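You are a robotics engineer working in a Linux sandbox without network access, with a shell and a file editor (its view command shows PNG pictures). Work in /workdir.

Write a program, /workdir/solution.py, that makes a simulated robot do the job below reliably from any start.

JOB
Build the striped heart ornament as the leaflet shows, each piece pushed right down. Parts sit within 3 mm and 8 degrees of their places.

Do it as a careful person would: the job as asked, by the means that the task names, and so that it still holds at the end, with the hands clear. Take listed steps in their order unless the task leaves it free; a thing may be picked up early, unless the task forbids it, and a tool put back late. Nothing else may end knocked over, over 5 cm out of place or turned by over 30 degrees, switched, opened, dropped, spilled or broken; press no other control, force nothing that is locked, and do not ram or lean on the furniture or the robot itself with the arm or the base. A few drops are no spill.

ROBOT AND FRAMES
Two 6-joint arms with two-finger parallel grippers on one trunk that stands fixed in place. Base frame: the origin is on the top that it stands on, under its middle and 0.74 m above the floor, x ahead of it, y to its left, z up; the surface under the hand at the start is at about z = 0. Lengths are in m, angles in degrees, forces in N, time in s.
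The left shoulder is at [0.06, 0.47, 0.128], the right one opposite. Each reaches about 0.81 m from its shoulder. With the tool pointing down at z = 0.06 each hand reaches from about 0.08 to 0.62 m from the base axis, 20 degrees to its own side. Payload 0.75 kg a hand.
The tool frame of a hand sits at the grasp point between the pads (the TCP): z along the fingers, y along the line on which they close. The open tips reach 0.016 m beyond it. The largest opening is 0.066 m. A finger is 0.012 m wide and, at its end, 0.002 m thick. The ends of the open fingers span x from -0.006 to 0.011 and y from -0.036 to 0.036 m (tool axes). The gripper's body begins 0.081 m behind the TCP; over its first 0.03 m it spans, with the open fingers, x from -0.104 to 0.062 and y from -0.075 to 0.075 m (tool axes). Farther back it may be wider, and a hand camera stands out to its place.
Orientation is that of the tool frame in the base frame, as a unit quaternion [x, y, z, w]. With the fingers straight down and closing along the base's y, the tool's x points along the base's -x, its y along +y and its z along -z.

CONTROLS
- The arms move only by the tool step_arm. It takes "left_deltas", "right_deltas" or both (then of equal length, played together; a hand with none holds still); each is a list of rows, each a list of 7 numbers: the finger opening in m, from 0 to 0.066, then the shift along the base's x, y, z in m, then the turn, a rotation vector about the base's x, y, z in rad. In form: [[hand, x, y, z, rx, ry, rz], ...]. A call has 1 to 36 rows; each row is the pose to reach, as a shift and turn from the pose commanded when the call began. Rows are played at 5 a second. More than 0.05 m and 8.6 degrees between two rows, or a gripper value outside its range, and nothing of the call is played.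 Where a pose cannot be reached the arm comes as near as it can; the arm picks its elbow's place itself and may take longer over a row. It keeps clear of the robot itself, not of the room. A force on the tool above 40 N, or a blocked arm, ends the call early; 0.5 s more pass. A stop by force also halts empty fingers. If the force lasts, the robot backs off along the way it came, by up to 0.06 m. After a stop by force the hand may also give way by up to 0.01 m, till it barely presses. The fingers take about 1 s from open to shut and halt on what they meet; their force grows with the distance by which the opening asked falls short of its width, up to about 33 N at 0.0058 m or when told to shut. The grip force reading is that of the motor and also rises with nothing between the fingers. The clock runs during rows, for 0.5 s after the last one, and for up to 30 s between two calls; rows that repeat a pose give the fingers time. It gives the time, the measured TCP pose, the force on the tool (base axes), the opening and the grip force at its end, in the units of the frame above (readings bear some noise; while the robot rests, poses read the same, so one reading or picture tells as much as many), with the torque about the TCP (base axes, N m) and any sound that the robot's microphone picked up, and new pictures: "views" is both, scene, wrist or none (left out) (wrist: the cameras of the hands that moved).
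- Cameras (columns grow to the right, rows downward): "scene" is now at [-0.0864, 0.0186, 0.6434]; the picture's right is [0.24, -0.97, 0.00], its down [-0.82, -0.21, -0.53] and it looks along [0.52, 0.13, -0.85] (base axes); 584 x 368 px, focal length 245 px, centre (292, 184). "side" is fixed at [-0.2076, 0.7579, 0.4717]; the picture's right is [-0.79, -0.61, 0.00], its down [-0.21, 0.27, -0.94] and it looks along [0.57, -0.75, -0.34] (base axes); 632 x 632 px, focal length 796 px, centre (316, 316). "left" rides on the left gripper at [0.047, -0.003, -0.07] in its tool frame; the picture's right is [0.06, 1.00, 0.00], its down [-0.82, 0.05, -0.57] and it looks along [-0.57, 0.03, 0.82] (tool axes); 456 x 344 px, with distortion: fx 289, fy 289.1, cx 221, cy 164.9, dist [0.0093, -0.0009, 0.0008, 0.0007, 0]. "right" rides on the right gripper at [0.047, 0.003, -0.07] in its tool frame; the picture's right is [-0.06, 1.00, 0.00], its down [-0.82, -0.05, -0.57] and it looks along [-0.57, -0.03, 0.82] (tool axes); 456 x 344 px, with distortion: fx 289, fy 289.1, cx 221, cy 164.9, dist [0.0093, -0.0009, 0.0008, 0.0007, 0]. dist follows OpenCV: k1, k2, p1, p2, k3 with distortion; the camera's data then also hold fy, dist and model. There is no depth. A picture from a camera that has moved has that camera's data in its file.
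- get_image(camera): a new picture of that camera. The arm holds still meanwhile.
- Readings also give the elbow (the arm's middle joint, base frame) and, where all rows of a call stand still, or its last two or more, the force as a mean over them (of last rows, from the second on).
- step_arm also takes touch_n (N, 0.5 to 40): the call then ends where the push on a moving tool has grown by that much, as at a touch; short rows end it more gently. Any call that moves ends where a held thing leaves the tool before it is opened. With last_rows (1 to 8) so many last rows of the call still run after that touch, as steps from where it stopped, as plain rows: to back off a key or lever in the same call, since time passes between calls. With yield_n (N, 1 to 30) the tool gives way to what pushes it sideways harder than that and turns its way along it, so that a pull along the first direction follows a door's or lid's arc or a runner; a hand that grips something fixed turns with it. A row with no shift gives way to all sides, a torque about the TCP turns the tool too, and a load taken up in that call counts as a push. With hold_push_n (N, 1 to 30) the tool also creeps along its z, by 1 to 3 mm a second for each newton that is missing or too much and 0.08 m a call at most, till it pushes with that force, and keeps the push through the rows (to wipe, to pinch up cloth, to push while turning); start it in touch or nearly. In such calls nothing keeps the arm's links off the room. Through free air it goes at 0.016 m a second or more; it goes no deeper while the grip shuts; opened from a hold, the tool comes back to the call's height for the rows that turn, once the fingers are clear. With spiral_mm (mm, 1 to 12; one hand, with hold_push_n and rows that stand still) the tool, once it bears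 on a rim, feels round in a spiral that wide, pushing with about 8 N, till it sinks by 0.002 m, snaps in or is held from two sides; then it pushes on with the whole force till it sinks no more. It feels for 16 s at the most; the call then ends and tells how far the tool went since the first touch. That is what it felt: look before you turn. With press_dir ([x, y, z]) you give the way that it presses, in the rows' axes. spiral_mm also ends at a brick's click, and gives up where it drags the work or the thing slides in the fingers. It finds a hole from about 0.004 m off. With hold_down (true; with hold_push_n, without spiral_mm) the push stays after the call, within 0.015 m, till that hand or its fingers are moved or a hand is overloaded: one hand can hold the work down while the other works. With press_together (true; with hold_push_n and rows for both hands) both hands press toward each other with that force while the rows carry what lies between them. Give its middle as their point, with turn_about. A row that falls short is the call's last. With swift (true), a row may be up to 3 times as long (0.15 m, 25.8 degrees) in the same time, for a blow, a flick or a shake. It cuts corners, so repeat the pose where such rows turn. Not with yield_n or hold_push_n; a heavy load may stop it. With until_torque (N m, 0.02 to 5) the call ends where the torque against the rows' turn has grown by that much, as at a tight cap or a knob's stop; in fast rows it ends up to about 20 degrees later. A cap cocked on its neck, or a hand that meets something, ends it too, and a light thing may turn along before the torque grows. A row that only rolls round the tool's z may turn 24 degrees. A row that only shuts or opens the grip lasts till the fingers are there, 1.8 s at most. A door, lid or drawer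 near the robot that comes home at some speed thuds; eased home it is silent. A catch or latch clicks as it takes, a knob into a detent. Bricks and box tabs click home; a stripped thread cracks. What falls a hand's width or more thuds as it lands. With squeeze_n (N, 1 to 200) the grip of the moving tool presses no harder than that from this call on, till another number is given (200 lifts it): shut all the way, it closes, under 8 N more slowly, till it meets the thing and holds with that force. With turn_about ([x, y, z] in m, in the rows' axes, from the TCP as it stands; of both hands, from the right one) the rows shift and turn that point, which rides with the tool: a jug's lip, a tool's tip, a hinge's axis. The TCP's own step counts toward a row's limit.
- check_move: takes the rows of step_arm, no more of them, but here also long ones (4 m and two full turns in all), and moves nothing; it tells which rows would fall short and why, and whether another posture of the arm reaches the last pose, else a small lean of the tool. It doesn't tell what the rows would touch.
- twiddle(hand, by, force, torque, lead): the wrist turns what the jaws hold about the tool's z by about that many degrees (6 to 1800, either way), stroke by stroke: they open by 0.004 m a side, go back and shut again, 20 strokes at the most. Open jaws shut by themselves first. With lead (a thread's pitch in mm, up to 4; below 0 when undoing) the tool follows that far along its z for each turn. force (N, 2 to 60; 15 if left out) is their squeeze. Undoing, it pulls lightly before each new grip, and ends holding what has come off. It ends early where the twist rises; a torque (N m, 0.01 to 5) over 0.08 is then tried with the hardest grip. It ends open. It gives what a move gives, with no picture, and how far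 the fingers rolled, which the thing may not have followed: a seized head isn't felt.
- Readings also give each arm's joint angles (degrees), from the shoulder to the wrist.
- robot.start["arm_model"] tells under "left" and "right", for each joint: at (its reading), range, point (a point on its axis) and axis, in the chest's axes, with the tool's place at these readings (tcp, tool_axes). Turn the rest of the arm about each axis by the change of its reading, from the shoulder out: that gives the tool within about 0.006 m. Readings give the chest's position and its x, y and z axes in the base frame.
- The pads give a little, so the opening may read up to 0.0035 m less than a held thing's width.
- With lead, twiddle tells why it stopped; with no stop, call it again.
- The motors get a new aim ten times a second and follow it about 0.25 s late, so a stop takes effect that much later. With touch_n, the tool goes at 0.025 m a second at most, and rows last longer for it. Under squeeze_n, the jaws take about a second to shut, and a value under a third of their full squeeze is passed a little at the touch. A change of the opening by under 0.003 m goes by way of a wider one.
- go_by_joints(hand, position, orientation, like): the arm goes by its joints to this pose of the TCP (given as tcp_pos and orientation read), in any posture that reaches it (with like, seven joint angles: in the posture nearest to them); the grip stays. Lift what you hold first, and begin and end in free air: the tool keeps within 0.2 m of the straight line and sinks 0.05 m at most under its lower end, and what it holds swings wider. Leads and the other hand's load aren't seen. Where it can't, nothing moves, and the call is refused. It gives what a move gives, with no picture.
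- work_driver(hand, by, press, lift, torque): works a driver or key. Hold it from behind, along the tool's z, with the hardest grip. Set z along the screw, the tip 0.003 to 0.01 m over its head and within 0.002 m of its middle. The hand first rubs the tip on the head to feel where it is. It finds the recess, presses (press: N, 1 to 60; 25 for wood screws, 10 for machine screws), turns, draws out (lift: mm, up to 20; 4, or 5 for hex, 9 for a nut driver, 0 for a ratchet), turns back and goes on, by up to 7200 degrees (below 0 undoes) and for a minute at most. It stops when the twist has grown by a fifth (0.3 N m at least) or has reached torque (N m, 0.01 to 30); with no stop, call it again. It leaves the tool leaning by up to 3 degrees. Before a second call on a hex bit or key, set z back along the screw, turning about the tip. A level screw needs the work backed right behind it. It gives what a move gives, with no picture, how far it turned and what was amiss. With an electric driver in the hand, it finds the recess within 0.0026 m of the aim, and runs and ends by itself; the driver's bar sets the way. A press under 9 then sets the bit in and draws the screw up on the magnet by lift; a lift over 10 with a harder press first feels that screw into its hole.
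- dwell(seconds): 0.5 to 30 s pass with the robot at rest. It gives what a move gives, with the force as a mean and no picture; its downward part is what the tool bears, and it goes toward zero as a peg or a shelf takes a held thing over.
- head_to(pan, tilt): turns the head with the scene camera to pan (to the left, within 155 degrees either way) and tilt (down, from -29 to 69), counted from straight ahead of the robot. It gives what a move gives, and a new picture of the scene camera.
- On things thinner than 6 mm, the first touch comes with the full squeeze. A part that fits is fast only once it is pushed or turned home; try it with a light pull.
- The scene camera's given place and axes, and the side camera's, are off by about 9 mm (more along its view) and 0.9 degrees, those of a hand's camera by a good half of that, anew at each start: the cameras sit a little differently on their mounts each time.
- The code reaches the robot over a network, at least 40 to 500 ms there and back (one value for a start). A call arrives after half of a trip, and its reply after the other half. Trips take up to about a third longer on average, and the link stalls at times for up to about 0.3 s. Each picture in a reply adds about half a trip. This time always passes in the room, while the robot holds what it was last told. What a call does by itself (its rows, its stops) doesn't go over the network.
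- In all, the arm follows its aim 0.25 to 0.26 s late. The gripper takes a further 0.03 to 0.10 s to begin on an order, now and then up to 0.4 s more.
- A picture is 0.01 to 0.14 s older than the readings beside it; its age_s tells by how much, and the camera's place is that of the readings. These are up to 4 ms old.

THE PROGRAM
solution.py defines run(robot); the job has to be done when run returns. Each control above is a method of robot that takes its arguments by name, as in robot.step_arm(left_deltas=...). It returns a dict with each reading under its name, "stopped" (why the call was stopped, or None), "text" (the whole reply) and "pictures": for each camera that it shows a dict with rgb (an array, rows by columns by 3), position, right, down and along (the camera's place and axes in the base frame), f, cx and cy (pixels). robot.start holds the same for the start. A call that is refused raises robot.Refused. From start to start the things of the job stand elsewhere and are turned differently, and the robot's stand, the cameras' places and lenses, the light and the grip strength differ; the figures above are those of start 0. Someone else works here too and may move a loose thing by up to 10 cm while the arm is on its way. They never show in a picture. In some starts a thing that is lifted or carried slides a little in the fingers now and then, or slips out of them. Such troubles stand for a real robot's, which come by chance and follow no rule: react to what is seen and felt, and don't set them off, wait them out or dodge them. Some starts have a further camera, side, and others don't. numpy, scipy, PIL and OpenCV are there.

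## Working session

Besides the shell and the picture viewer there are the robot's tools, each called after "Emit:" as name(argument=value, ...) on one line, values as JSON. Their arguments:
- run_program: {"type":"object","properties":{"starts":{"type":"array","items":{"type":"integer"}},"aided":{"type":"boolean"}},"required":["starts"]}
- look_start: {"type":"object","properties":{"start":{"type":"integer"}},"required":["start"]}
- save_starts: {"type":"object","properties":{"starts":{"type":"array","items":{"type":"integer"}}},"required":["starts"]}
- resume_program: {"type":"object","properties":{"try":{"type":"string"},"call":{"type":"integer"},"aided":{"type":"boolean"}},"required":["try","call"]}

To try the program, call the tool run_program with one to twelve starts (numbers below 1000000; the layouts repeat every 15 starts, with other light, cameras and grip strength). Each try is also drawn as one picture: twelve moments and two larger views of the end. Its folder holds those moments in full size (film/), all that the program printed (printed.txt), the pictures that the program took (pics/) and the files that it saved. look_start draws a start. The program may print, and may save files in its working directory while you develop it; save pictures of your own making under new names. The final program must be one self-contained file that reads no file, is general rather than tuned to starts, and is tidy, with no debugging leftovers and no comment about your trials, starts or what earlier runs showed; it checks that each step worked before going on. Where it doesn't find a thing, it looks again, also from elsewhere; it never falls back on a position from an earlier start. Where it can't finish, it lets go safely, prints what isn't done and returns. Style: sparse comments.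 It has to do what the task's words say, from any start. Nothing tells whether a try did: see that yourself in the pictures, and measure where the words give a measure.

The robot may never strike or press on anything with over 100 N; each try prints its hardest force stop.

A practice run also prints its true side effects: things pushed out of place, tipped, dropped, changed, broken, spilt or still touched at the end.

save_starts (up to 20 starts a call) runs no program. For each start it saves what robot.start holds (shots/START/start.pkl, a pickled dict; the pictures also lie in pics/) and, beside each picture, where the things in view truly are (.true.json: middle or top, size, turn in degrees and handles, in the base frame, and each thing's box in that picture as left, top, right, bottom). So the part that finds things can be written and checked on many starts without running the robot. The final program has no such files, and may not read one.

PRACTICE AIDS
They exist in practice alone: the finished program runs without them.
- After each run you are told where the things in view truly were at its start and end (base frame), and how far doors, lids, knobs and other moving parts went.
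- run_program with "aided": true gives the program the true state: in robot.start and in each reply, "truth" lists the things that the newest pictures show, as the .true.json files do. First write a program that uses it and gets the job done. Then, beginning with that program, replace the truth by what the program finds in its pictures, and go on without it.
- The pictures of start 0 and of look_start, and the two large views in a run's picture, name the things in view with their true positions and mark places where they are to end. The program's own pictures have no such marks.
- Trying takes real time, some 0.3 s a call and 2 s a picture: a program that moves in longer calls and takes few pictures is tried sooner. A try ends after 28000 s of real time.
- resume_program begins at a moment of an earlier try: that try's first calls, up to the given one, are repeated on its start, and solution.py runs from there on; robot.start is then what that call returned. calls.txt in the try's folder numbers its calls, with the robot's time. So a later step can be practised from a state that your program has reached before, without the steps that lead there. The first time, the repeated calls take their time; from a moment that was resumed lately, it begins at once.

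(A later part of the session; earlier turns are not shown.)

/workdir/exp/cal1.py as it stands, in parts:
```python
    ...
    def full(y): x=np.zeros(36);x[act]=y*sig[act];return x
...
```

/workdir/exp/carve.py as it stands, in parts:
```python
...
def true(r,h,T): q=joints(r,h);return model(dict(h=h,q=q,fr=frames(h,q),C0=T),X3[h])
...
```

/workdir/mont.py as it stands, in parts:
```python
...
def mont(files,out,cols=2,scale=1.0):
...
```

```bash
cd /workdir && cat src/c_vision.py src/d_world.py
```

```text
# ---------------------------------------------------------------- pictures

# log(red / green) and log(blue / green) against the bench's wood, in the light and in the shade
PAINTS = {"purple": ((0.11, 0.8), (0.16, 0.6)), "blue": ((-0.38, 0.61), (-0.29, 0.5)),
          "pink": ((0.12, 0.36), (0.22, 0.28)), "red": ((0.87, 0.44), (0.65, 0.38)),
          "teal": ((-0.9, 0.33), (-0.65, 0.28)), "grey": ((-0.2, 0.3), (-0.13, 0.21)),
          "wood": ((-0.06, 0.08), (0.07, -0.09))}

Outline = namedtuple("Outline", "points pixels normals rim kind stretch")


def sample(image, pixels, method=cv2.INTER_LINEAR):
    pixels = pixels.astype(np.float32)
    return cv2.remap(image, pixels[..., 0], pixels[..., 1], method, borderMode=cv2.BORDER_REPLICATE)


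class View:
    """A picture, with the readings of both arms at that moment."""

    def __init__(self, camera, picture, readings):
        self.camera, self.picture, self.readings = camera, picture, readings
        self.rgb = np.asarray(picture["rgb"], np.float32)
        self.size = np.array(self.rgb.shape[1::-1])
        self.read = read_camera(picture)
        self.focal = np.array([picture["f"], picture.get("fy", picture["f"])])
        self.middle = np.array([picture["cx"], picture["cy"]])
        self.lens = picture.get("dist", np.zeros(5))
        self.covered = np.zeros(self.rgb.shape[:2], np.uint8)
        self.maps = {}

    def shrunk(self, factor):
        rgb = cv2.resize(self.rgb, None, fx=1 / factor, fy=1 / factor, interpolation=cv2.INTER_AREA)
        view = View(self.camera, dict(self.picture, rgb=rgb), self.readings)
        view.focal, view.middle = self.focal / factor, (self.middle + 0.5) / factor - 0.5
        view.covered = cv2.resize(self.covered, tuple(view.size), interpolation=cv2.INTER_NEAREST)
        return view

    def project(self, points):
        x, y = (points[:, :2] / np.maximum(points[:, 2:], 2 * MM)).T
        k1, k2, p1, p2, k3 = self.lens
        r = x * x + y * y
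        radial = r * (k1 + r * (k2 + r * k3))
        bend = np.stack([x * radial + 2 * p1 * x * y + p2 * (r + 2 * x * x),
                         y * radial + 2 * p2 * x * y + p1 * (r + 2 * y * y)], 1)
        return (np.stack([x, y], 1) + bend * (r < 2.5)[:, None]) * self.focal + self.middle

    def shows(self, pixels, border=3):
        inside = ((pixels > border) & (pixels < self.size - 1 - border)).all(-1)
        x, y = np.moveaxis(np.clip(pixels, 0, self.size - 1).astype(int), -1, 0)
        return inside & (self.covered[y, x] == 0)

    def cover(self, solids, margin):
        mask = np.zeros_like(self.covered)
        for solid, T in solids:
            corners = apply(T, solid.corners)
            corners = corners[corners[:, 2] > 2 * MM]
            if len(corners) > 2:
                cv2.fillConvexPoly(mask, cv2.convexHull(self.project(corners).round().astype(np.int32)), 1)
        self.covered = cv2.dilate(mask, np.ones((2 * margin + 1,) * 2, np.uint8))

    @cached_property
    def channels(self):
        mix = np.array([[0.33, 0.33, 0.33], [1, -1, 0], [0.5, 0.5, -1]], np.float32)
        return cv2.GaussianBlur(self.rgb, (0, 0), 0.7) @ mix.T

    @cached_property
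    def tones(self):
        r, g, b = np.moveaxis(np.log(cv2.GaussianBlur(self.rgb, (0, 0), 0.7) + 8), 2, 0)
        tones = np.dstack([r - g, b - g, (r + g + b) / 3])
        wood = tones[(r - b > 0.25) & (g - b > 0.15) & (r - g < 0.45)]
        return tones - (np.median(wood, 0) if len(wood) > 0.02 * r.size else np.float32([0.2, -0.32, 4.76]))

    @cached_property
    def paint_distances(self):
        distances = {}
        for name, (lit, shaded) in PAINTS.items():
            u, v = self.tones[..., 0] - lit[0], self.tones[..., 1] - lit[1]
            du, dv = shaded[0] - lit[0], shaded[1] - lit[1]
            t = np.clip((u * du + v * dv) / (du * du + dv * dv), 0, 1)
            distances[name] = np.hypot(u - t * du, v - t * dv)
        return distances

    def likeness(self, colour):
        """How much each pixel looks like the colour, from 0 to 1."""
        if colour not in self.maps:
            red, blue, light = np.moveaxis(self.tones, 2, 0)
            if colour in PAINTS:
                others = np.min([d for name, d in self.paint_distances.items() if name != colour], 0)
                value = sigmoid((np.minimum(others, 0.35) - self.paint_distances[colour]) / 0.03)
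            elif colour == "black":
                value = sigmoid((-0.5 - light) / 0.1)
            elif colour == "stone":
                value = self.likeness("grey") * sigmoid((light + 0.8) / 0.1)
            elif colour == "white":
                value = self.likeness("stone") * (0.4 + 0.6 * sigmoid((light - 0.15) / 0.06))
            else:
                pale = sigmoid((0.5 * light + blue - red - 0.1) / 0.08)
                value = pale * sigmoid((0.13 - self.paint_distances["wood"]) / 0.02)
            self.maps[colour] = value.astype(np.float32)
        return self.maps[colour]

    @cached_property
    def ridges(self):
        """Edge strength from 0 to 1 for eight directions of the edge's normal."""
        gx, gy = (cv2.Sobel(self.channels, -1, *d) / 8 for d in ((1, 0), (0, 1)))
        across = [norm(gx * np.cos(a) + gy * np.sin(a), axis=2) for a in np.arange(8) * np.pi / 8]
        strength = np.array([np.maximum(across[k] - across[k - 4], 0) for k in range(8)], np.float32)
        return strength / (strength + 5)

    def outline(self, shape, T, screens=(), clip=True):
        """The visible edge points of a shape; its pose and the screens' are in the camera's frame."""
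        table, eye = shape.table, inv(T)[:3, 3]
        sight = eye - table[:, :3]
        sight *= self.focal[0] / (sight * sight).sum(1, keepdims=True)
        a, b = ((sight * table[:, 6 + 3 * k:9 + 3 * k]).sum(1) * table[:, 15 + k] for k in (0, 1))
        rim = a * b < 0
        index = np.flatnonzero(rim | (table[:, 17] > 0) & (np.minimum(a, b) > 3))
        points = apply(T, table[index, :3])
        keep = points[:, 2] > 0.02
        if clip:
            keep &= self.shows(self.project(points))
        index, points = index[keep], points[keep]
        rays, keep = unit(points), np.ones(len(index), bool)
        own = [(solid, T, -0.2 * MM, 0) for solid in shape.solids if len(shape.solids) > 1]
        for solid, U, margin, short in own + [(solid, U, 0.7 * MM, 6 * MM) for solid, U in screens]:
            centre = apply(U, solid.centre)
            near = keep & (centre @ centre - (rays @ centre) ** 2 < (solid.radius + MM) ** 2)
            if near.any():
                V = inv(U)
                keep[near] = ~solid.blocks(V[:3, 3], apply(V, points[near] - short * rays[near]), margin)
        index, points = index[keep], points[keep]
        pixels = self.project(points)
        along, out = (self.project(points + 1e-4 * table[index, k:k + 3] @ T[:3, :3].T) - pixels for k in (3, 12))
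        normals = unit(along[:, ::-1] * [1, -1])
        normals *= np.where((normals * out).sum(1) < 0, -1, 1)[:, None]
        return Outline(points, pixels, normals, rim[index], table[index, 18], shape.stretch[index])

    def across(self, image, line, steps, method=cv2.INTER_LINEAR):
        pixels = line.pixels[:, None] + steps[:, None] * line.normals[:, None]
        aside = line.normals[:, None, ::-1] * [1, -1]
        return sum(sample(image, pixels + k * aside, method) for k in (-1, 0, 1)) / 3

    def colour_steps(self, line, colour, reach):
        """How far along each normal the colour ends, and whether it does."""
        depth = 5
        steps = np.arange(-int(reach) - depth, int(reach) + depth + 1.0)
        total = self.across(self.likeness(colour), line, steps).cumsum(1)
        drop = (2 * total[:, depth:-depth] - total[:, :-2 * depth] - total[:, 2 * depth:]) / depth
        steps = steps[depth:-depth] + 0.5
        drop *= np.exp(-0.5 * (steps / reach) ** 2)
        moves = steps[drop.argmax(1)]
        seen = self.shows(line.pixels + moves[:, None] * line.normals)
        return moves, (drop.max(1) > 0.25) & line.rim & (line.kind == BODY) & seen

    def edge_steps(self, line, colour, reach):
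        """How far along each normal the nearest fitting edge lies, and whether there is one."""
        steps = np.arange(-int(2 * reach) - 4, int(2 * reach) + 5) / 2
        profile = self.across(self.channels, line, steps, cv2.INTER_CUBIC)
        change = profile[:, 4:-2] - profile[:, 2:-4]
        slope = norm(change, axis=2)
        before, here, after = slope[:, :-2], slope[:, 1:-1], slope[:, 2:]
        like = self.across(self.likeness(colour), line, steps)
        inside, outside = like[:, :-8], like[:, 8:]
        fitting = 0.25 + np.where(line.rim[:, None], np.maximum(inside - outside, 0), inside * outside)
        if colour in ("pale", "white"):
            fitting[~line.rim] = 1
        fitting[line.kind == TRIM] = 1
        fitting[line.kind == HOLE] = change[line.kind == HOLE, 1:-1, 0] < 0
        steps = steps[4:-4]
        peaks = (here > before) & (here >= after) & (here > 2.5)
        merit = peaks * here * fitting * np.exp(-0.5 * (steps / reach) ** 2)
        best = np.arange(len(merit)), merit.argmax(1)
        bend = np.minimum(before[best] - 2 * here[best] + after[best], -1e-6)
        found = merit[best] > 0
        return (steps[best[1]] + 0.25 * (before[best] - after[best]) / bend) * found, found

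    def agreement(self, line, colour, offsets):
        """How well an outline agrees with the picture when moved by each of some pixel offsets."""
        def at(pixels):
            x, y = np.moveaxis(np.clip(pixels + 0.5, 0, self.size - 1).astype(int), -1, 0)
            return y, x

        def contrast(image, which):
            step = 1.5 * line.normals[which]
            return image[at(pixels[:, which] - step)] - image[at(pixels[:, which] + step)]

        pixels = line.pixels + offsets[:, None]
        direction = np.round(np.arctan2(line.normals[:, 1], line.normals[:, 0]) * 8 / np.pi).astype(int) % 8
        merit = self.ridges[(direction, *at(pixels))]
        rim, hole = line.rim & (line.kind == BODY), line.kind == HOLE
        merit[:, rim] = 0.4 * merit[:, rim] + 0.6 * contrast(self.likeness(colour), rim)
        merit[:, hole] = 0.4 * merit[:, hole] + 0.6 * np.clip(1.5 * contrast(self.tones[..., 2], hole), -1, 1)
        weights = np.where(rim | hole, 1, 0.4)
        return np.where(self.shows(pixels, 1), merit, 0.2) @ weights / max(weights.sum(), 1)
# ---------------------------------------------------------------- estimate

ARM_SPREAD = np.r_[np.array([0.7, 0.7, 0.7, 2.5, 2.5, 2.5]) * DEG,      # joint zeros
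                   np.array([0.01, 0.15, 0.2, 0.6, 0.6, 0.6]) * DEG,    # sag for each N m
                   np.array([0.01, 0.1, 0.1, 0.2, 0.2, 0.5]) * DEG,     # play
                   spread(8, 8, 5, 0.7, 0.7, 0.7)]                      # foot
SLACK_SPREAD = np.array([0.03, 0.03, 0.03, 0.08, 0.08, 0.15]) * DEG
MOUNT_SPREAD = spread(3, 3, 6, 0.4, 0.4, 0.5)
LOOSE = spread(5, 5, 5, 6, 7, 5)
FLAT = spread(6, 6, 0.1, 0.05, 0.05, 5)
BENCH = np.array([[-0.05, -0.62], [0.66, 0.62]])

Sighting = namedtuple("Sighting", "count share")


class Thing:
    """Something with a shape and a pose: in the base frame, or in the frame of the hand that has it."""

    def __init__(self, name, shape, colour):
        self.name, self.shape, self.colour = name, shape, colour
        self.pose = self.hand = None
        self.built = False


class World:
    """An iterated Kalman filter over the things' poses and the errors of the arms and cameras."""

    def __init__(self, things, start):
        self.things = things
        self.readings = {h: Reading(h, read_tool(start, h), start[h + "_width"]) for h in HANDS}
        self.last_q = {hand: self.readings[hand].q for hand in HANDS}
        self.mounts = {hand: [] for hand in HANDS}
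        spreads = {("mount", "scene"): 2 * MOUNT_SPREAD}
        for hand in HANDS:
            spreads.update({("arm", hand): ARM_SPREAD, ("slack", hand): SLACK_SPREAD, ("mount", hand): MOUNT_SPREAD})
        spreads.update({thing: LOOSE for thing in things})
        ends = np.cumsum([len(s) for s in spreads.values()])
        self.slots = {key: slice(end - len(s), end) for (key, s), end in zip(spreads.items(), ends)}
        self.spreads = spreads
        self.mean = np.zeros(ends[-1])
        self.cov = np.diag(np.concatenate(list(spreads.values())) ** 2)

    def take(self, reply):
        """Takes in the readings of a reply and returns its views."""
        pictures = {name: p for name, p in reply.get("pictures", {}).items() if ("mount", name) in self.slots}
        for hand in HANDS:
            if hand + "_tcp_pos" in reply:
                self.readings[hand] = Reading(hand, read_tool(reply, hand), reply[hand + "_width"])
            if hand in pictures:
                # a camera's place is read more finely than the tool's
                camera, reading = read_camera(pictures[hand]), self.readings[hand]
                self.mounts[hand].append(twist_of(inv(reading.tool) @ camera))
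                self.readings[hand] = Reading(hand, camera @ inv(self.read_mount(hand)), reading.opening)
        return [View(name, picture, dict(self.readings)) for name, picture in pictures.items()]

    def read_mount(self, hand):
        return nudge(np.mean(self.mounts[hand][:12], 0))

    def mount(self, hand):
        return self.read_mount(hand) @ nudge(self.mean[self.slots["mount", hand]])

    def forget(self, key, deviations):
        slot = self.slots[key]
        self.cov[slot, :] = self.cov[:, slot] = 0
        self.loosen(key, deviations)

    def loosen(self, key, deviations, about=np.eye(4)):
        slot, noise = self.slots[key], np.diag(deviations ** 2)
        self.cov[slot, slot] += adjoint(about) @ noise @ adjoint(about).T if len(noise) == 6 else noise

    def put(self, thing, pose, deviations, hand=None):
        thing.pose, thing.hand = pose, hand
        self.spreads[thing] = deviations
        self.forget(thing, deviations)

    def put_on(self, thing, support, relative, deviations):
        """Places a thing relative to another, so that it shares that one's error."""
        self.put(thing, support.pose @ relative, np.zeros(6))
        F = np.eye(len(self.mean))
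        F[self.slots[thing], self.slots[support]] = adjoint(inv(relative))
        self.cov = F @ self.cov @ F.T
        self.spreads[thing] = deviations
        self.loosen(thing, deviations)

    def true_tool(self, reading, x):
        """Where the tool is for the state x, and the twists by which the state moves it."""
        points, axes, torque = reading.screws
        arm, slack = self.slots["arm", reading.hand], self.slots["slack", reading.hand]
        gains = np.array([np.ones(6), torque, np.tanh(torque / 0.02)])
        errors = (gains * x[arm][:18].reshape(3, 6)).sum(0) + x[slack]
        T = SHOULDER[reading.hand] @ nudge(x[arm][18:]) @ inv(SHOULDER[reading.hand])
        for point, axis, error in zip(points, axes, errors):
            T = T @ nudge(np.r_[point, axis * error]) @ shift(*-point)
        J = np.zeros((6, len(x)))
        J[:, slack] = np.c_[np.cross(points, axes), axes].T
        J[:, arm] = np.hstack([J[:, slack] * gain for gain in gains] + [adjoint(SHOULDER[reading.hand])])
        return T @ reading.tool, J

    def tool(self, hand):
        return self.true_tool(self.readings[hand], self.mean)[0]

    def joints(self, hand, T):
        """The joint readings at which the tool truly has the pose T."""
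        read = T
        for _ in range(3):
            read = read @ inv(self.true_tool(Reading(hand, read), self.mean)[0]) @ T
        return joints_for(hand, read)

    def pose(self, thing):
        return self.tool(thing.hand) @ thing.pose if thing.hand else thing.pose

    def known(self):
        return [thing for thing in self.things if thing.pose is not None]

    def layout(self, view, x):
        """Poses and their derivatives for the hands, the camera and the things."""
        frames = {hand: self.true_tool(view.readings[hand], x) for hand in HANDS}
        frames[None] = np.eye(4), np.zeros((6, len(x)))

        def riding(hand, pose, key):
            T, J = frames[hand][0] @ pose @ nudge(x[self.slots[key]]), frames[hand][1].copy()
            J[:, self.slots[key]] = adjoint(T)
            return T, J

        hand = view.camera if view.camera in HANDS else None
        mount = inv(view.readings[hand].tool) @ view.read if hand else view.read
        frames["camera"] = riding(hand, mount, ("mount", view.camera))
        frames.update({thing: riding(thing.hand, thing.pose, thing) for thing in self.known()})
        return frames

    def camera(self, view):
        return self.layout(view, self.mean)["camera"][0]

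    def mask_arms(self, view):
        frames = self.layout(view, self.mean)
        solids = []
        for hand, reading in view.readings.items():
            parts = hand_solids(frames[hand][0], reading.opening)
            solids += parts[:2] if hand == view.camera else parts + limb_solids(hand, reading.q)
        view.cover([(solid, inv(frames["camera"][0]) @ T) for solid, T in solids], 2)

    def outline(self, view, thing, frames):
        eye = inv(frames["camera"][0])
        screens = [(solid, eye @ frames[other][0]) for other in self.known()
                   if other is not thing and other.shape is not BOARD for solid in other.shape.solids]
        return view.outline(thing.shape, eye @ frames[thing][0], screens)

    def solve(self, view, subjects):
        """Fits the state to a view; subjects(frames) gives (outline, colour, derivative) for each thing."""
        x, prior = self.mean.copy(), np.linalg.inv(self.cov)
        information, reach, finishing = prior, 60.0, 2
        while finishing:
            frames = self.layout(view, x)
            camera, camera_J = frames["camera"]
            terms = []
            for line, colour, J in subjects(frames):
                if len(line.points) < 4:
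                    continue
                p = line.points
                pull = np.c_[line.normals, -(line.normals * p[:, :2]).sum(1) / p[:, 2]] * view.focal[0] / p[:, 2:]
                rows, A = np.c_[pull, np.cross(p, pull)], adjoint(inv(camera)) @ (J - camera_J)
                doubt = np.sqrt(((rows @ (A @ self.cov @ A.T)) * rows).sum(1).max())
                span = min(reach, 1.5 + 3 * doubt)
                coarse = span > 6 and colour != "pale"
                moves, found = (view.colour_steps if coarse else view.edge_steps)(line, colour, span)
                shared = np.bincount(line.stretch, found)[line.stretch]
                bias = 0.04 + (0.08 * MM * view.focal[0] / p[:, 2]) ** 2
                weights = found / (0.15 + shared * bias) / max(1, span / 3) ** 2
                terms.append((rows, A, moves, weights, span))
            step = np.zeros(len(x))
            for sharpness in (1, 3, 4):
                information, gradient = prior.copy(), prior @ (self.mean - x)
                for rows, A, moves, weights, span in terms:
                    weights = weights / (1 + ((moves - rows @ (A @ step)) * sharpness / span) ** 2)
                    information += A.T @ (rows.T @ (rows * weights[:, None])) @ A
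                    gradient += A.T @ (rows.T @ (weights * moves))
                step = np.linalg.solve(information, gradient)
            x += step
            reach = max(2, 0.65 * max([term[-1] for term in terms], default=0))
            finishing -= reach == 2
        cov = np.linalg.inv(information)
        return x, (cov + cov.T) / 2

    def accept(self, x, cov):
        for thing in self.known():
            thing.pose = thing.pose @ nudge(x[self.slots[thing]])
        for thing in self.things:
            x[self.slots[thing]] = 0
        self.mean, self.cov = x, cov

    def fit(self, view, things):
        """The best state for a view, and how much of each thing's outline bears it out."""
        x, cov = self.solve(view, lambda f: [(self.outline(view, t, f), t.colour, f[t][1]) for t in things])
        frames, sightings = self.layout(view, x), {}
        for thing in things:
            line = self.outline(view, thing, frames)
            if len(line.points) >= 4:
                moves, found = view.edge_steps(line, thing.colour, 2)
                found &= np.abs(moves) < 1.2
                if thing.colour in PAINTS:
                    painted = view.across(view.likeness(thing.colour), line, np.array([-4.0, -2, 2])).max(1)
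                    found &= (painted > 0.3) | (line.kind != BODY)
                sightings[thing] = Sighting(len(found), found.mean())
        return x, cov, sightings

    def see_fingers(self, view):
        def fingers(frames):
            tool, J = frames[view.camera]
            T, half = inv(frames["camera"][0]) @ tool, view.readings[view.camera].opening / 2
            return [(view.outline(shape, T @ shift(y=side * half)), "black", J) for side, shape in FINGERS.items()]

        view.covered[:] = 0
        self.accept(*self.solve(view, fingers))

    def age_slack(self, view):
        for hand, reading in view.readings.items():
            slot = self.slots["slack", hand]
            kept = 0.97 * np.exp(-norm(reading.q - self.last_q[hand]) / 25)
            unloaded = np.abs(reading.screws[2]) < 0.03
            self.mean[slot] *= kept
            self.cov[slot, :] *= kept
            self.cov[:, slot] *= kept
            self.loosen(("slack", hand), SLACK_SPREAD * (1 + 1.5 * unloaded) * np.sqrt(1 - kept ** 2))
            self.last_q[hand] = reading.q

    def see(self, view):
        """Updates the estimate from the things that a view bears out."""
        self.age_slack(view)
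        self.mask_arms(view)
        x, cov, sightings = self.fit(view, self.known())
        agreeing = [thing for thing, sighting in sightings.items() if sighting.share > 0.5]
        if len(agreeing) < len(sightings):
            x, cov, again = self.fit(view, agreeing)
            sightings.update(again)
        self.accept(x, cov)
        return sightings

    def search(self, view, thing, stances, area=BENCH):
        """Slides a thing over the bench in each stance; gives the best (score, pose), well apart."""
        self.mask_arms(view)
        eye = inv(self.camera(view))
        height = np.mean([T[2, 3] for T in stances])
        reach = norm(apply(eye, np.r_[area.mean(0), height]))
        factor = max(1, int(1.4 * MM * view.focal[0] / reach))
        view = view.shrunk(factor) if factor > 1 else view
        step = 1.1 * reach / view.focal[0]
        cells = box(np.arange(-10, 11), np.arange(-10, 11), [0]) * step
        tiles = box(*[np.arange(low + 10 * step, high + 10 * step, 21 * step) for low, high in area.T], [0])
        painted = cv2.dilate(cv2.blur(view.likeness(thing.colour), (3, 3)), np.ones((9, 9)))
        found = []
        for tile in tiles:
            pixels = view.project(apply(eye, tile + cells + [0, 0, height]))
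            likely = ((pixels > 0) & (pixels < view.size)).all(1)
            if thing.colour != "pale":
                likely &= sample(painted, pixels[None])[0] > 0.5
            if not likely.any():
                continue
            places, offsets = tile + cells[likely], pixels[likely] - pixels[likely].mean(0)
            for stance in stances:
                line = view.outline(thing.shape, eye @ shift(*places.mean(0)) @ stance, clip=False)
                line = Outline(*[column[::1 + len(column) // 120] for column in line])
                scores = view.agreement(line, thing.colour, offsets)
                found.append((scores.max(), shift(*places[scores.argmax()]) @ stance))
        best = []
        for score, pose in sorted(found, key=lambda pair: -pair[0]):
            if len(best) < 5 and all(distance(pose, other) > 0.025 for _, other in best):
                best.append((score, pose))
        return best


def stances(shape, rests, floor, step, around=None):
    """The different ways in which a shape can lie over the origin."""
    poses = []
    for rest in rests:
        period = next(a for a in (30, 90, 180, 360)
                      if any(angle_between(turn("z", a) @ rest, rest @ twin) < 1 for twin in shape.twins))
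        angles = np.arange(0, period, step) if period > 30 else [0]
        if around is not None:
            angles = around + step * np.arange(-6, 7)
        poses += [shift(z=floor - shape.foot(rest)) @ turn("z", a) @ rest for a in angles]
    return poses
```

```bash
cd /workdir && cat dev/tdet.py dev/build.py mont.py && cat exp/lib1.py && cat shots/3/pics/000_scene.true.json | head -c 2500; ls shots/3/pics runs/005_start3 | head -30
```

```text
import os;os.environ['OPENBLAS_NUM_THREADS']='1'
from sol import *
import pickle,json,time,sys
np.set_printoptions(precision=2,suppress=True,linewidth=200)
TH=[Thing('cast',BASE,'stone'),Thing('heart',BOARD,'pale'),Thing('striped',LEAFLET,'white'),Thing('square',dowel_shape(),'pale'),Thing('holder',HOLDER,'pale'),Thing('wooden',spool_shape(),'pale'),Thing('purple',slat_shape(26,70),'purple'),Thing('blue',slat_shape(70,110),'blue'),Thing('white',slat_shape(110,142),'white'),Thing('teal',slat_shape(142,162),'teal'),Thing('pink',slat_shape(162,168,True),'pink'),Thing('red',lobe_shape(),'red')]
for s in map(int,sys.argv[1:]):
    st=pickle.load(open(f'../shots/{s}/start.pkl','rb'));tr=json.load(open(f'../shots/{s}/pics/000_scene.true.json'))['things']
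    w=World(TH,st);v=[v for v in w.take(st) if v.camera=='scene'][0];out=[];t0=time.time()
    for t in TH:
        if t.name=='heart': r=w.search(v,t,stances(t.shape,t.shape.rests,0,1,90),base[:2,3]+np.array([[-.06],[.1]]))
        elif t.name=='striped': r=w.search(v,t,stances(t.shape,t.shape.rests,0,3,0))
        else: r=w.search(v,t,stances(t.shape,t.shape.rests[:1],.009,6 if t.name not in('square','cast','holder') else 15))
        if t.name=='cast': base=r[0][1]
        cs=[np.array(x['centre'][:2])-[.096*(t.name=='striped'),0] for x in tr if x['name'].startswith(t.name.replace('holder','square')) and 'sock' not in x['name']]
        d=[min([norm(p[:2,3]-c) for c in cs],default=1) for _,p in r]
        g=[sc for (sc,_),e in zip(r,d) if e<.035];b=[sc for (sc,_),e in zip(r,d) if e>.09]
        out.append(f"{t.name[:3]} {100*max(g,default=0):2.0f}/{100*max(b,default=0):2.0f}{'!' if not d or d[0]>.035 else ' '}")
    print(f'{s:2d}',*out,round(time.time()-t0),flush=True)
import glob,sys
src='\n\n'.join(open(f).read() for f in sorted(glob.glob('/workdir/src/*.py')))
open('/workdir/dev/sol.py','w').write(src)
if len(sys.argv)>1:
    open('/workdir/solution.py','w').write(src+''.join('\n\n'+open(f'/workdir/dev/{n}.py').read() for n in sys.argv[1:] if n!='final'))
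import cv2,sys,numpy as np
def mont(files,out,cols=2,scale=1.0):
    ims=[cv2.imread(f) if isinstance(f,str) else f for f in files]
    ims=[cv2.resize(i,None,fx=scale,fy=scale,interpolation=cv2.INTER_CUBIC if scale>1 else cv2.INTER_AREA) for i in ims]
    h=max(i.shape[0] for i in ims);w=max(i.shape[1] for i in ims)
    rows=(len(ims)+cols-1)//cols
    M=np.zeros((rows*h,cols*w,3),np.uint8)
    for k,i in enumerate(ims):
        M[k//cols*h:k//cols*h+i.shape[0],k%cols*w:k%cols*w+i.shape[1]]=i
        if isinstance(files[k],str): cv2.putText(M,files[k][-28:],(k%cols*w+3,k//cols*h+12),0,0.4,(0,255,0),1)
    cv2.imwrite(out,M)
if __name__=='__main__':
    mont(sys.argv[4:],sys.argv[1],int(sys.argv[2]),float(sys.argv[3]))
import numpy as np, pickle
from scipy.spatial.transform import Rotation as Rot
np.set_printoptions(precision=2,suppress=True,linewidth=200)
def rot(axis,deg): return Rot.from_euler(axis,deg,degrees=True).as_matrix()
def pose(R=None,p=(0,0,0)):
    T=np.eye(4)
    if R is not None: T[:3,:3]=R
    T[:3,3]=p
    return T
def rv(R): return Rot.from_matrix(R[:3,:3]).as_rotvec()
SH={'left':np.array([0.06,0.47,0.128]),'right':np.array([0.06,-0.47,0.128])}
def fk(h,q):
    return pose(rot('z',q[0])@rot('y',q[1]),SH[h])@pose(rot('y',q[2]-90),(0.05955,0,0.3))@pose(rot('x',q[3])@rot('y',q[4]),(0.3,0,0))@pose(rot('x',q[5])@rot('y',90),(0.19974,0,0))
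def joints(r,h):
    q=np.delete(r[h+'_joint angles'],2)
    return q*([-1,1,1,-1,1,-1] if h=='left' else 1)
def ik(h,T):
    w=T[:3,3]-0.19974*T[:3,2]-SH[h]
    q1=np.degrees(np.arctan2(w[1],w[0]));r=np.hypot(w[0],w[1]);d=np.linalg.norm(w);a=np.hypot(0.05955,0.3);b=0.3
    al=np.degrees(np.arccos((a*a+d*d-b*b)/(2*a*d)));be=np.degrees(np.arccos((b*b+d*d-a*a)/(2*b*d)))
    e=np.degrees(np.arctan2(r,w[2]))
    q2=e-al-np.degrees(np.arctan2(0.05955,0.3));q3=e+be-q2
    M=(rot('z',q1)@rot('y',q2+q3-90)).T@T[:3,:3]@rot('y',-90)
    return np.r_[q1,q2,q3,Rot.from_matrix(M).as_euler('XYX',degrees=True)]
def tool(p,az,tilt): return pose(rot('z',az)@rot('y',180+tilt),p)  # az: heading of the big mount; tilt>0: camera over the fingers
def read(r,h): return pose(Rot.from_quat(r[h+'_orientation']).as_matrix(),r[h+'_tcp_pos'])
class Bot:
    def __init__(s,robot):
        s.robot=robot;s.r=robot.start;s.log=[]
        s.cmd={h:pose(rot('y',180),s.r[h+'_tcp_pos']) for h in SH};s.w={h:0.066 for h in SH}
    def rows(s,h,Ts,**kw):
        c=s.cmd[h]
        rows=[[s.w[h],*map(float,T[:3,3]-c[:3,3]),*map(float,rv(T@np.linalg.inv(c)))] for T in Ts]
        s.r=s.robot.step_arm(**{h+'_deltas':rows},**kw);s.cmd[h]=Ts[-1]
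        s.log.append(dict(s.r,cmd=Ts[-1],hand=h))
        extra={k:v for k,v in s.r.items() if not k.startswith(('left_','right_','chest','head','clock','text','truth','pictures')) and v is not None and 'joints allow' not in k}
        if extra: print(extra)
        return s.r
    def goj(s,h,T,**kw):
        if np.linalg.norm(T[:3,3]-0.2*T[:3,2]-SH[h])>0.59 or ik(h,T)[4]>123 or abs(ik(h,T)[5])>172: print('skip');return
        a=ik(h,s.cmd[h]);b=ik(h,T);n=int(max(np.abs(b-a)/[2.5,2.5,2.5,4,4,4]))+1
        Ts=[fk(h,a+(b-a)*k/n) for k in range(1,n+1)]
        while len(Ts)>35: s.rows(h,Ts[:30]);Ts=Ts[30:]
        return s.rows(h,Ts+Ts[-1:],**kw)
    def go(s,h,T,step=0.02,hold=1,**kw):
        c=s.cmd[h];d=T[:3,3]-c[:3,3];w=rv(T@np.linalg.inv(c))
        n=int(max(np.linalg.norm(d)/step,np.linalg.norm(w)/0.1))+1
        Ts=[pose(Rot.from_rotvec(w*k/n).as_matrix()@c[:3,:3],c[:3,3]+d*k/n) for k in range(1,n+1)]
        while len(Ts)+hold>36: s.rows(h,Ts[:25]);Ts=Ts[25:]
        return s.rows(h,Ts+Ts[-1:]*hold,**kw)
    def show(s,h,tag=''):
        T=read(s.r,h);c=s.cmd[h]
        print(tag,'t',s.r['clock'],'p',T[:3,3]*1000,'e',(T[:3,3]-c[:3,3])*1000,'dq',ik(h,T)-ik(h,c),'F',s.r[h+'_force'])
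    def save(s): pickle.dump(s.log,open('log.pkl','wb'))
def view(p,az,tilt,dist,up=14):
    R=tool([0,0,0],az,tilt)[:3,:3]
    a=np.radians(35-up);d=R@np.array([-np.sin(a),0,np.cos(a)])
    return pose(R,np.array(p)-dist*d-R@[0.047,0,-0.0707])
inv=np.linalg.inv
def nudge(x): return pose(Rot.from_rotvec(x[3:6]).as_matrix(),x[:3])
def apply(T,P): return P@T[:3,:3].T+T[:3,3]
def frames(h,q):
    A=[pose(rot('z',q[0]),SH[h]),pose(rot('y',q[1])),pose(rot('y',q[2]-90),(0.05955,0,0.3)),pose(rot('x',q[3]),(0.2,0,0)),pose(rot('y',q[4]),(0.1,0,0)),pose(rot('x',q[5]),(0.10474,0,0))]
    F=[];T=np.eye(4)
    for a in A: T=T@a;F.append(T)
    ax=np.array([f[:3,k] for f,k in zip(F,[2,1,1,0,1,0])]);pt=np.array([f[:3,3] for f in F])
    m=[0,0.79,0.32,0.41,0.115,0.6];c=[(0,0,0),(0.02,0,0.226),(0.105,0,0),(0.051,0,0),(0.047,0,0.01),(0.008,0,0.025)]
    cw=np.array([apply(f,np.array(x)) for f,x in zip(F,c)])
    tau=np.array([sum(np.cross(cw[j]-pt[i],[0,0,-9.81*m[j]]) for j in range(i,6))@ax[i] for i in range(6)])
    return ax,pt,tau
def model(v,x):
    ax,pt,tau=v['fr'];d=x[:6]+x[12:18]*tau+x[18:24]*np.tanh(tau/0.02)+x[30:36]*np.radians(v['q']-[0,20,80,0,80,0]);T=pose(None,SH[v['h']])@nudge(x[24:30])@pose(None,-SH[v['h']])
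    Rs=Rot.from_rotvec(ax*d[:,None]).as_matrix()
    for R,p in zip(Rs,pt): T=T@pose(R,p-R@p)
    return T@v['C0']@nudge(x[6:12])
X3={"left":np.array([-0.011179, -0.002553, 0.001158, 0.053223, -0.037358, 0.031985, 0.002331, 0.001579, 0.006581, -0.00634, -0.012732, -0.005483, 0.0, -0.00029, -0.004343, -0.000333, 0.00934, -0.001882, 0.0, 0.0, 0.0, -0.000244, -0.000773, -0.010358, -0.010655, -0.004269, 0.000422, 0.010511, 0.011424, -0.001229, 0.0, 0.0, 0.0, 0.0, 0.0, 0.0]),"right":np.array([0.002516, -0.005546, 0.00727, -0.011969, -0.003385, 0.009483, 0.001343, 0.003299, 0.000855, 0.001878, -0.004277, -0.003815, 0.0, -0.000131, -0.00249, -0.007988, 0.001047, 6.6e-05, 0.0, 0.0, 0.0, 0.000325, 0.000858, 0.000263, -0.001277, -6.9e-05, 8.6e-05, -0.009008, 0.003217, 0.000281, 0.0, 0.0, 0.0, 0.0, 0.0, 0.0])}

DB=np.array([0.08,0.55,0.5,0.05,0.05,0.05])
class B2:
    def __init__(s,robot):
        s.robot=robot;s.r=robot.start;s.log=[];s.w={h:0.066 for h in SH};s.dir={h:np.zeros(6) for h in SH};s.f=open('log.txt','w')
    def p(s,*a): print(*a,file=s.f,flush=True)
    def true(s,h,T=None):
        T=read(s.r,h) if T is None else T;q=ik(h,T)
        return model(dict(h=h,q=q,fr=frames(h,q),C0=T),X3[h])
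    def toread(s,h,T):
        U=T
        for k in range(3): U=U@inv(s.true(h,U))@T
        return U
    def play(s,h,Q,hold=1,**kw):
        q=ik(h,read(s.r,h));c=fk(h,q+s.dir[h]*DB);Ts=[];ref=q.copy()
        for u in Q:
            m=np.abs(u-ref)>0.03;s.dir[h]=np.where(m,np.sign(u-ref),s.dir[h]);ref=np.where(m,u,ref);Ts.append(fk(h,u+s.dir[h]*DB))
        Ts+=Ts[-1:]*hold
        while Ts:
            n=len(Ts) if len(Ts)<=36 else 30
            rows=[[s.w[h],*map(float,T[:3,3]-c[:3,3]),*map(float,rv(T@inv(c)))] for T in Ts[:n]];c=Ts[n-1];Ts=Ts[n:]
            s.call(h,rows,**({} if Ts else kw))
    def call(s,h,rows,**kw):
        s.r=s.robot.step_arm(**{h+'_deltas':rows},**kw);s.log.append(dict(s.r,hand=h))
        extra=[l for l in s.r['text'].split('\n') if not l.startswith(('left_','right_','chest','head','clock')) and 'joints allow' not in l]
        if extra: s.p('   !',extra)
    def goj(s,h,T,**kw):
        a=ik(h,read(s.r,h));b=ik(h,s.toread(h,T));n=int(max(np.abs(b-a)/[2.5,2.5,2.5,4,4,4]))+1
        s.play(h,[a+(b-a)*k/n for k in range(1,n+1)],**kw)
    def go(s,h,T,step=0.01,**kw):
        c=read(s.r,h);U=s.toread(h,T);d=U[:3,3]-c[:3,3];w=rv(U@inv(c));n=int(max(np.linalg.norm(d)/step,np.linalg.norm(w)/0.08))+1
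        s.play(h,[ik(h,pose(Rot.from_rotvec(w*k/n).as_matrix()@c[:3,:3],c[:3,3]+d*k/n)) for k in range(1,n+1)],**kw)
        A=s.true(h);s.p(len(s.log),h[0],T[:3,3]*1000,'err',((A-T)[:3,3]*1000).round(1),np.degrees(rv(A@inv(T))).round(1),'F',s.r[h+'_force'])
    def grip(s,h,w,**kw):
        s.w[h]=w;s.call(h,[[w,0,0,0,0,0,0]]*2,**kw);s.p(len(s.log),'grip',w,s.r[h+'_width'],s.r[h+'_finger_force'])
    def tr(s,n):
        for t in s.robot.get_image(camera='side')['truth']:
            if n in t['name']: s.p('   T',t['name'],t['centre'],t['yaw'],t['tilt'],t['foot_top_z'])
    def save(s): pickle.dump(s.log,open('log.pkl','wb'))
def up(T,z): return pose(None,(0,0,z))@T
{"time_s": 0.0, "things": [{"name": "square dowel", "centre": [0.255, 0.18, 0.09], "size": [0.012, 0.012, 0.161], "yaw": -90.0, "tilt": 0, "foot_top_z": [0.009, 0.17], "box": [221, 163, 238, 199]}, {"name": "wooden spool", "centre": [0.258, -0.225, 0.026], "size": [0.032, 0.032, 0.034], "yaw": 163.0, "tilt": 0, "foot_top_z": [0.009, 0.043], "box": [380, 194, 396, 211]}, {"name": "purple heart slat", "centre": [0.26, -0.295, 0.021], "size": [0.07, 0.022, 0.023], "yaw": -66.0, "tilt": 0, "foot_top_z": [0.009, 0.032], "box": [402, 195, 429, 211]}, {"name": "blue heart slat", "centre": [0.346, 0.182, 0.021], "size": [0.11, 0.022, 0.023], "yaw": 23.0, "tilt": 0, "foot_top_z": [0.009, 0.032], "box": [232, 153, 249, 184]}, {"name": "white heart slat", "centre": [0.399, -0.154, 0.021], "size": [0.142, 0.022, 0.023], "yaw": 13.0, "tilt": 0, "foot_top_z": [0.009, 0.032], "box": [347, 140, 368, 179]}, {"name": "teal heart slat", "centre": [0.41, 0.356, 0.021], "size": [0.162, 0.022, 0.023], "yaw": -166.0, "tilt": 0, "foot_top_z": [0.009, 0.032], "box": [181, 128, 192, 172]}, {"name": "pink heart slat", "centre": [0.221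, 0.047, 0.027], "size": [0.168, 0.022, 0.035], "yaw": 84.0, "tilt": 0, "foot_top_z": [0.009, 0.044], "box": [252, 201, 317, 221]}, {"name": "red heart lobe", "centre": [0.253, 0.286, 0.029], "size": [0.083, 0.022, 0.04], "yaw": 134.0, "tilt": 0, "foot_top_z": [0.009, 0.049], "box": [182, 185, 213, 210]}, {"name": "red heart lobe", "centre": [0.422, -0.034, 0.029], "size": [0.083, 0.022, 0.04], "yaw": -16.0, "tilt": 0, "foot_top_z": [0.009, 0.049], "box": [308, 141, 323, 166]}, {"name": "cast oval base", "centre": [0.31, 0.035, 0.025], "size": [0.16, 0.11, 0.032], "yaw": -90.0, "tilt": 0, "foot_top_z": [0.009, 0.041], "box": [262, 163, 320, 202]}, {"name": "heart project board", "centre": [0.35, 0.035, 0.015], "size": [0.72, 0.3, 0.029], "yaw": -90.0, "tilt": 0, "foot_top_z": [0.0, 0.029], "box": [153, 131, 428, 229]}, {"name": "striped ornament leaflet", "centre": [0.596, 0.035, 0.133], "size": [0.42, 0.193, 0.265], "yaw": -90.0, "tilt": 0, "foot_top_z": [0.0, 0.265], "box": [223, 27, 376, 138]}, {"name": "tea towel", "centre": [0.357, -0.45, 0.021], "corners": [[0.261, -0.543, 0.001], [0.294, -0.584, 0.001], [0.467, -0.447, 0.01], [0.47, -0.361, 0.014]], "top_z": 0.056, "own_corners": [[0.47, -0.361, 0.014], [0.467, -0.447, 0.01], [0.261, -0.543, 0.001], [0.388, -0.409, 0.046]], "lies_open": 0.21, "box": [421, 146, 515, 212]}]}runs/005_start3:
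calls.txt
film
film.png
log.pkl
pics
printed.txt
solution.py

shots/3/pics:
000_left.json
000_left.png
000_left.true.json
000_right.json
000_right.png
000_right.true.json
000_scene.json
000_scene.png
000_scene.true.json
000_side.json
000_side.png
000_side.true.json
```

View /workdir/start0/pics/000_scene.png

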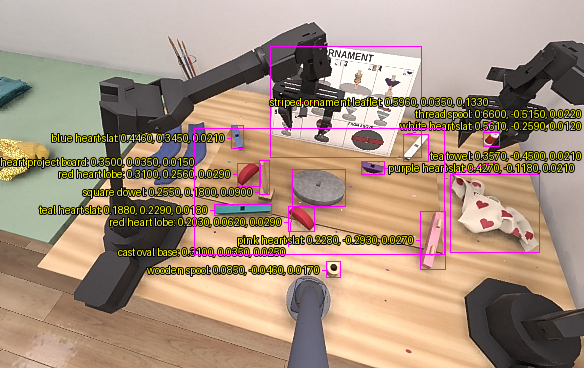

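View /workdir/start0/pics/000_side.png

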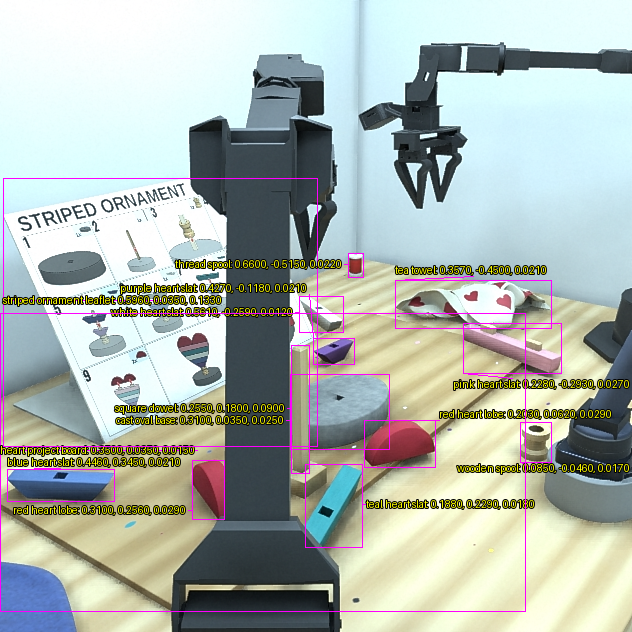

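```bash
cd /workdir && cat > dev/layouts.py <<'E'
import json,numpy as np,cv2,sys
sys.path.insert(0,'/workdir');from mont import mont
C={'purple':(160,40,130),'blue':(220,120,60),'white':(255,255,255),'teal':(170,170,0),'pink':(190,160,250),'red':(40,40,220),'wooden':(0,90,140),'square':(0,60,100),'cast':(120,120,120),'heart':(150,190,215),'striped':(230,230,230)}
ims=[]
for s in range(15):
    tr={}
    for c in ('scene','side','left','right'):
        for t in json.load(open(f'/workdir/shots/{s}/pics/000_{c}.true.json'))['things']: tr[(t['name'],tuple(t['centre']))]=t
    im=np.full((260,370,3),(130,165,190),np.uint8)
    P=lambda p:np.int32(np.c_[185-p[:,1]*380,260-p[:,0]*380]*16)
    for t in sorted(tr.values(),key=lambda t:not t['name'].startswith(('heart','striped'))):
        if 'corners' in t: cv2.polylines(im,[P(np.array(t['corners']))],True,(0,0,0),1,cv2.LINE_AA,4);continue
        k=t['name'].split()[0]
        if k not in C or 'size' not in t: continue
        a=np.radians(t['yaw']);R=np.array([[np.cos(a),-np.sin(a)],[np.sin(a),np.cos(a)]])
        p=(np.array([[1,1],[1,-1],[-1,-1],[-1,1]])*t['size'][:2]/2)@R.T+t['centre'][:2]
        cv2.fillConvexPoly(im,P(p),C[k],cv2.LINE_AA,4)
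        if t['tilt']: cv2.putText(im,str(t['tilt']),tuple(P(p)[0]//16),0,.45,(0,0,0),1)
    cv2.putText(im,str(s),(5,18),0,.6,(0,0,0),2);im[:,0]=0;im[0]=0
    ims.append(im)
mont(ims,'/workdir/v/layouts.png',5)
E
python3 dev/layouts.py
```

```text
(no output)
```

View /workdir/v/layouts.png

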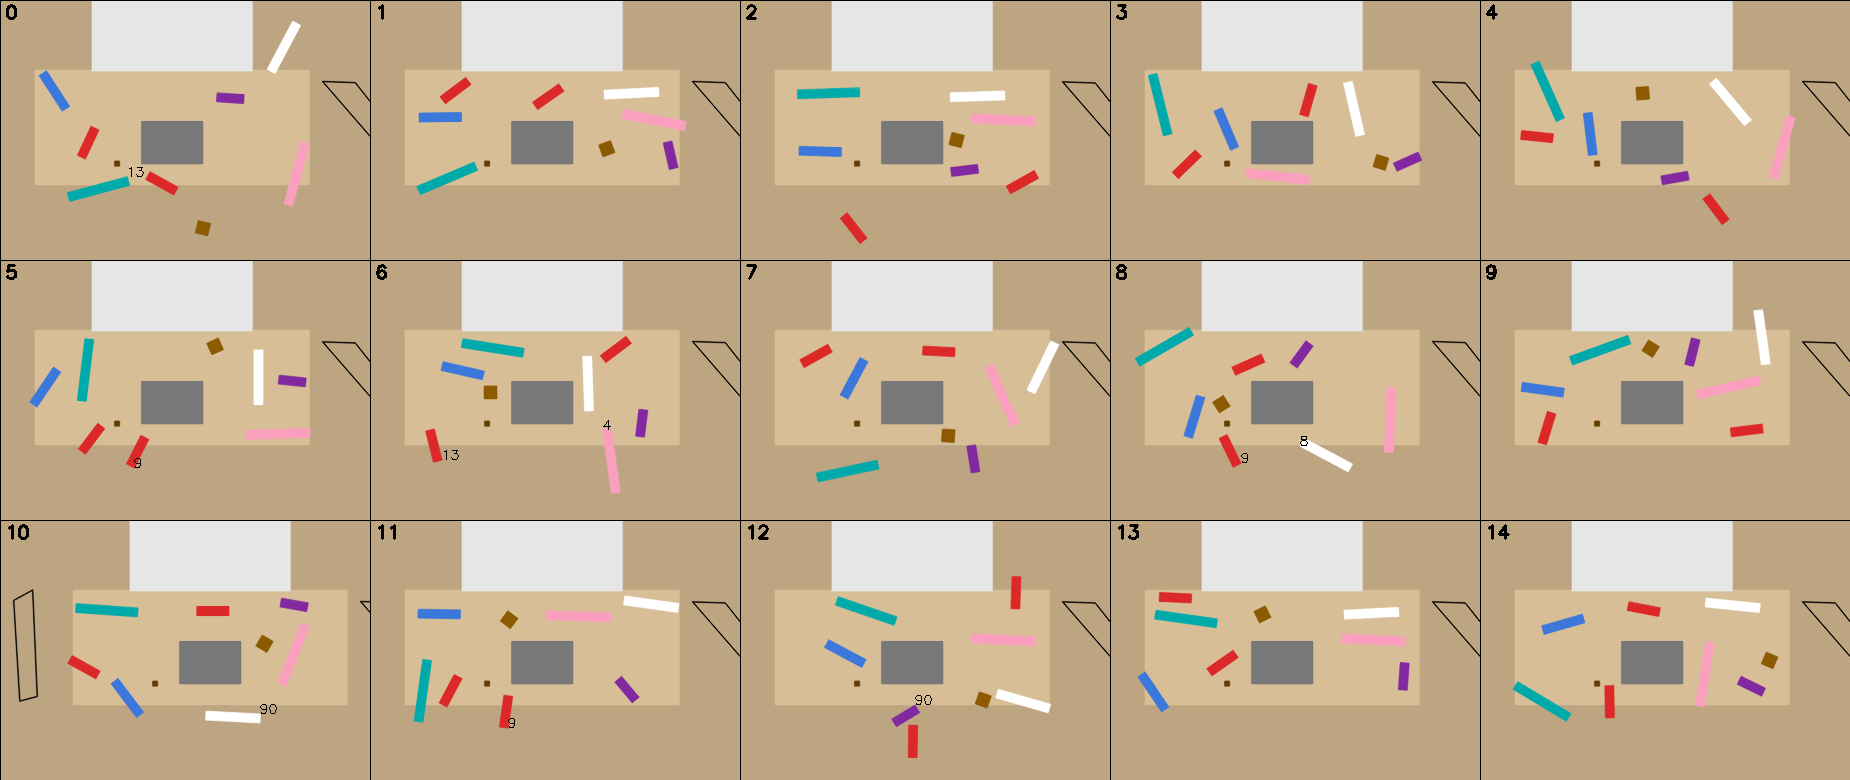

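```bash
cd /workdir && sed -n '/^def run/,$p' runs/007_start3/solution.py; ls runs/007_start3/pics/*.png | wc -l; python3 mont.py v/m.png 6 0.66 $(ls runs/007_start3/pics/*.png | grep -v -e side -e scene | sed -n '3,50p' | awk 'NR%2==1')
```

```text
def run(robot):
    b=B2(robot)
    park={'left':tool([0.25,0.36,0.27],0,0),'right':tool([0.25,-0.36,0.27],0,0)}
    def truth(n,near=None):
        L=[t for t in robot.get_image(camera='scene')['truth'] if n in t['name']]
        if not L: L=[t for t in robot.get_image(camera='side')['truth'] if n in t['name']]
        t=min(L,key=lambda t:0 if near is None else np.linalg.norm(np.array(t['centre'])-near))
        b.p('   T',t['name'],t['centre'],t['yaw'],t['tilt'],t['foot_top_z']);return t
    for h in park: b.goj(h,park[h])
    jobs=[('dowel','left',90,60,0.091,0,0.041,0.012,0,None),('wooden','right',180,52,0.032,0,None,0.041,0,None),('purple','right',114,45,0.022,0.008,None,0.075,0,None),
      ('blue h','left',203,30,0.018,0.0,None,0.098,0,None),('white','right',193,30,0.018,0,None,0.121,0,None),('teal','left',194,30,0.018,0,None,0.144,0,None),('pink','left',84,30,0.018,0,None,0.167,0,None),
      ('lobe','left',-46,25,0.025,0,0.202,0.19,-0.042,[.253,.286,0]),('lobe','left',180,30,0.025,0,0.202,0.19,0.042,[.43,0,0])]
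    try:
      for n,h,az,tilt,gz,back,entry,seat,dy,near in jobs:
        b.p('====',n);t=truth(n,near)
        for k in range(2):
            a=az if n in('dowel','wooden') else t['yaw']+180*round((az-t['yaw'])/180)
            G=tool([t['centre'][0]+back*np.cos(np.radians(a)),t['centre'][1]+back*np.sin(np.radians(a)),t['foot_top_z'][0]+gz],a,tilt)
            b.w[h]=0.05
            b.goj(h,up(G,(0.27 if k==0 else 0.12)-G[2,3]) if n!='dowel' else up(G,0.12),views='wrist' if k else 'none')
            if k==0: t=truth(n,near)
        for z in(0.03,0.008,0): b.go(h,up(G,z))
        b.grip(h,0);b.go(h,up(G,0.03),step=.005);b.go(h,up(G,0.27-G[2,3]),step=.02,views='wrist')
        if entry is None: entry=top
        s=1 if h=='left' else -1
        P=tool([0.31,0.035+dy+s*back,entry+gz],90*s,tilt)
        Q=P.copy();Q[:3,3]=[.3,.15*s,.27];b.goj(h,Q)
        b.goj(h,up(P,0.025))
        for z in(0.015,0.008,0.004):
            b.go(h,up(P,z),views='wrist' if z<.005 else 'none')
            if z<.01:
                t=truth(n,P[:3,3]);A=b.true(h)[:3,3]
                P[:3,3]=A+[0.31-t['centre'][0],0.035+dy-t['centre'][1],entry-t['foot_top_z'][0]]
        D=entry-seat
        for z in [0.004,0.01]+list(np.arange(0.025,D-0.005,0.04))+[D,D+0.005]:
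            b.go(h,up(P,-z),step=.003)
            if b.true(h)[2,3]-P[2,3]+z>0.007: break
        t=truth(n,P[:3,3])
        b.grip(h,0.05,views='wrist')
        A=b.true(h);A[1,3]+=s*0.01
        b.go(h,up(A,0.27-A[2,3]),step=.02,views='wrist');t=truth(n,P[:3,3])
        if n=='dowel': top=t['foot_top_z'][1]
        b.goj(h,Q);b.goj(h,park[h])
    finally: b.save()
75
```

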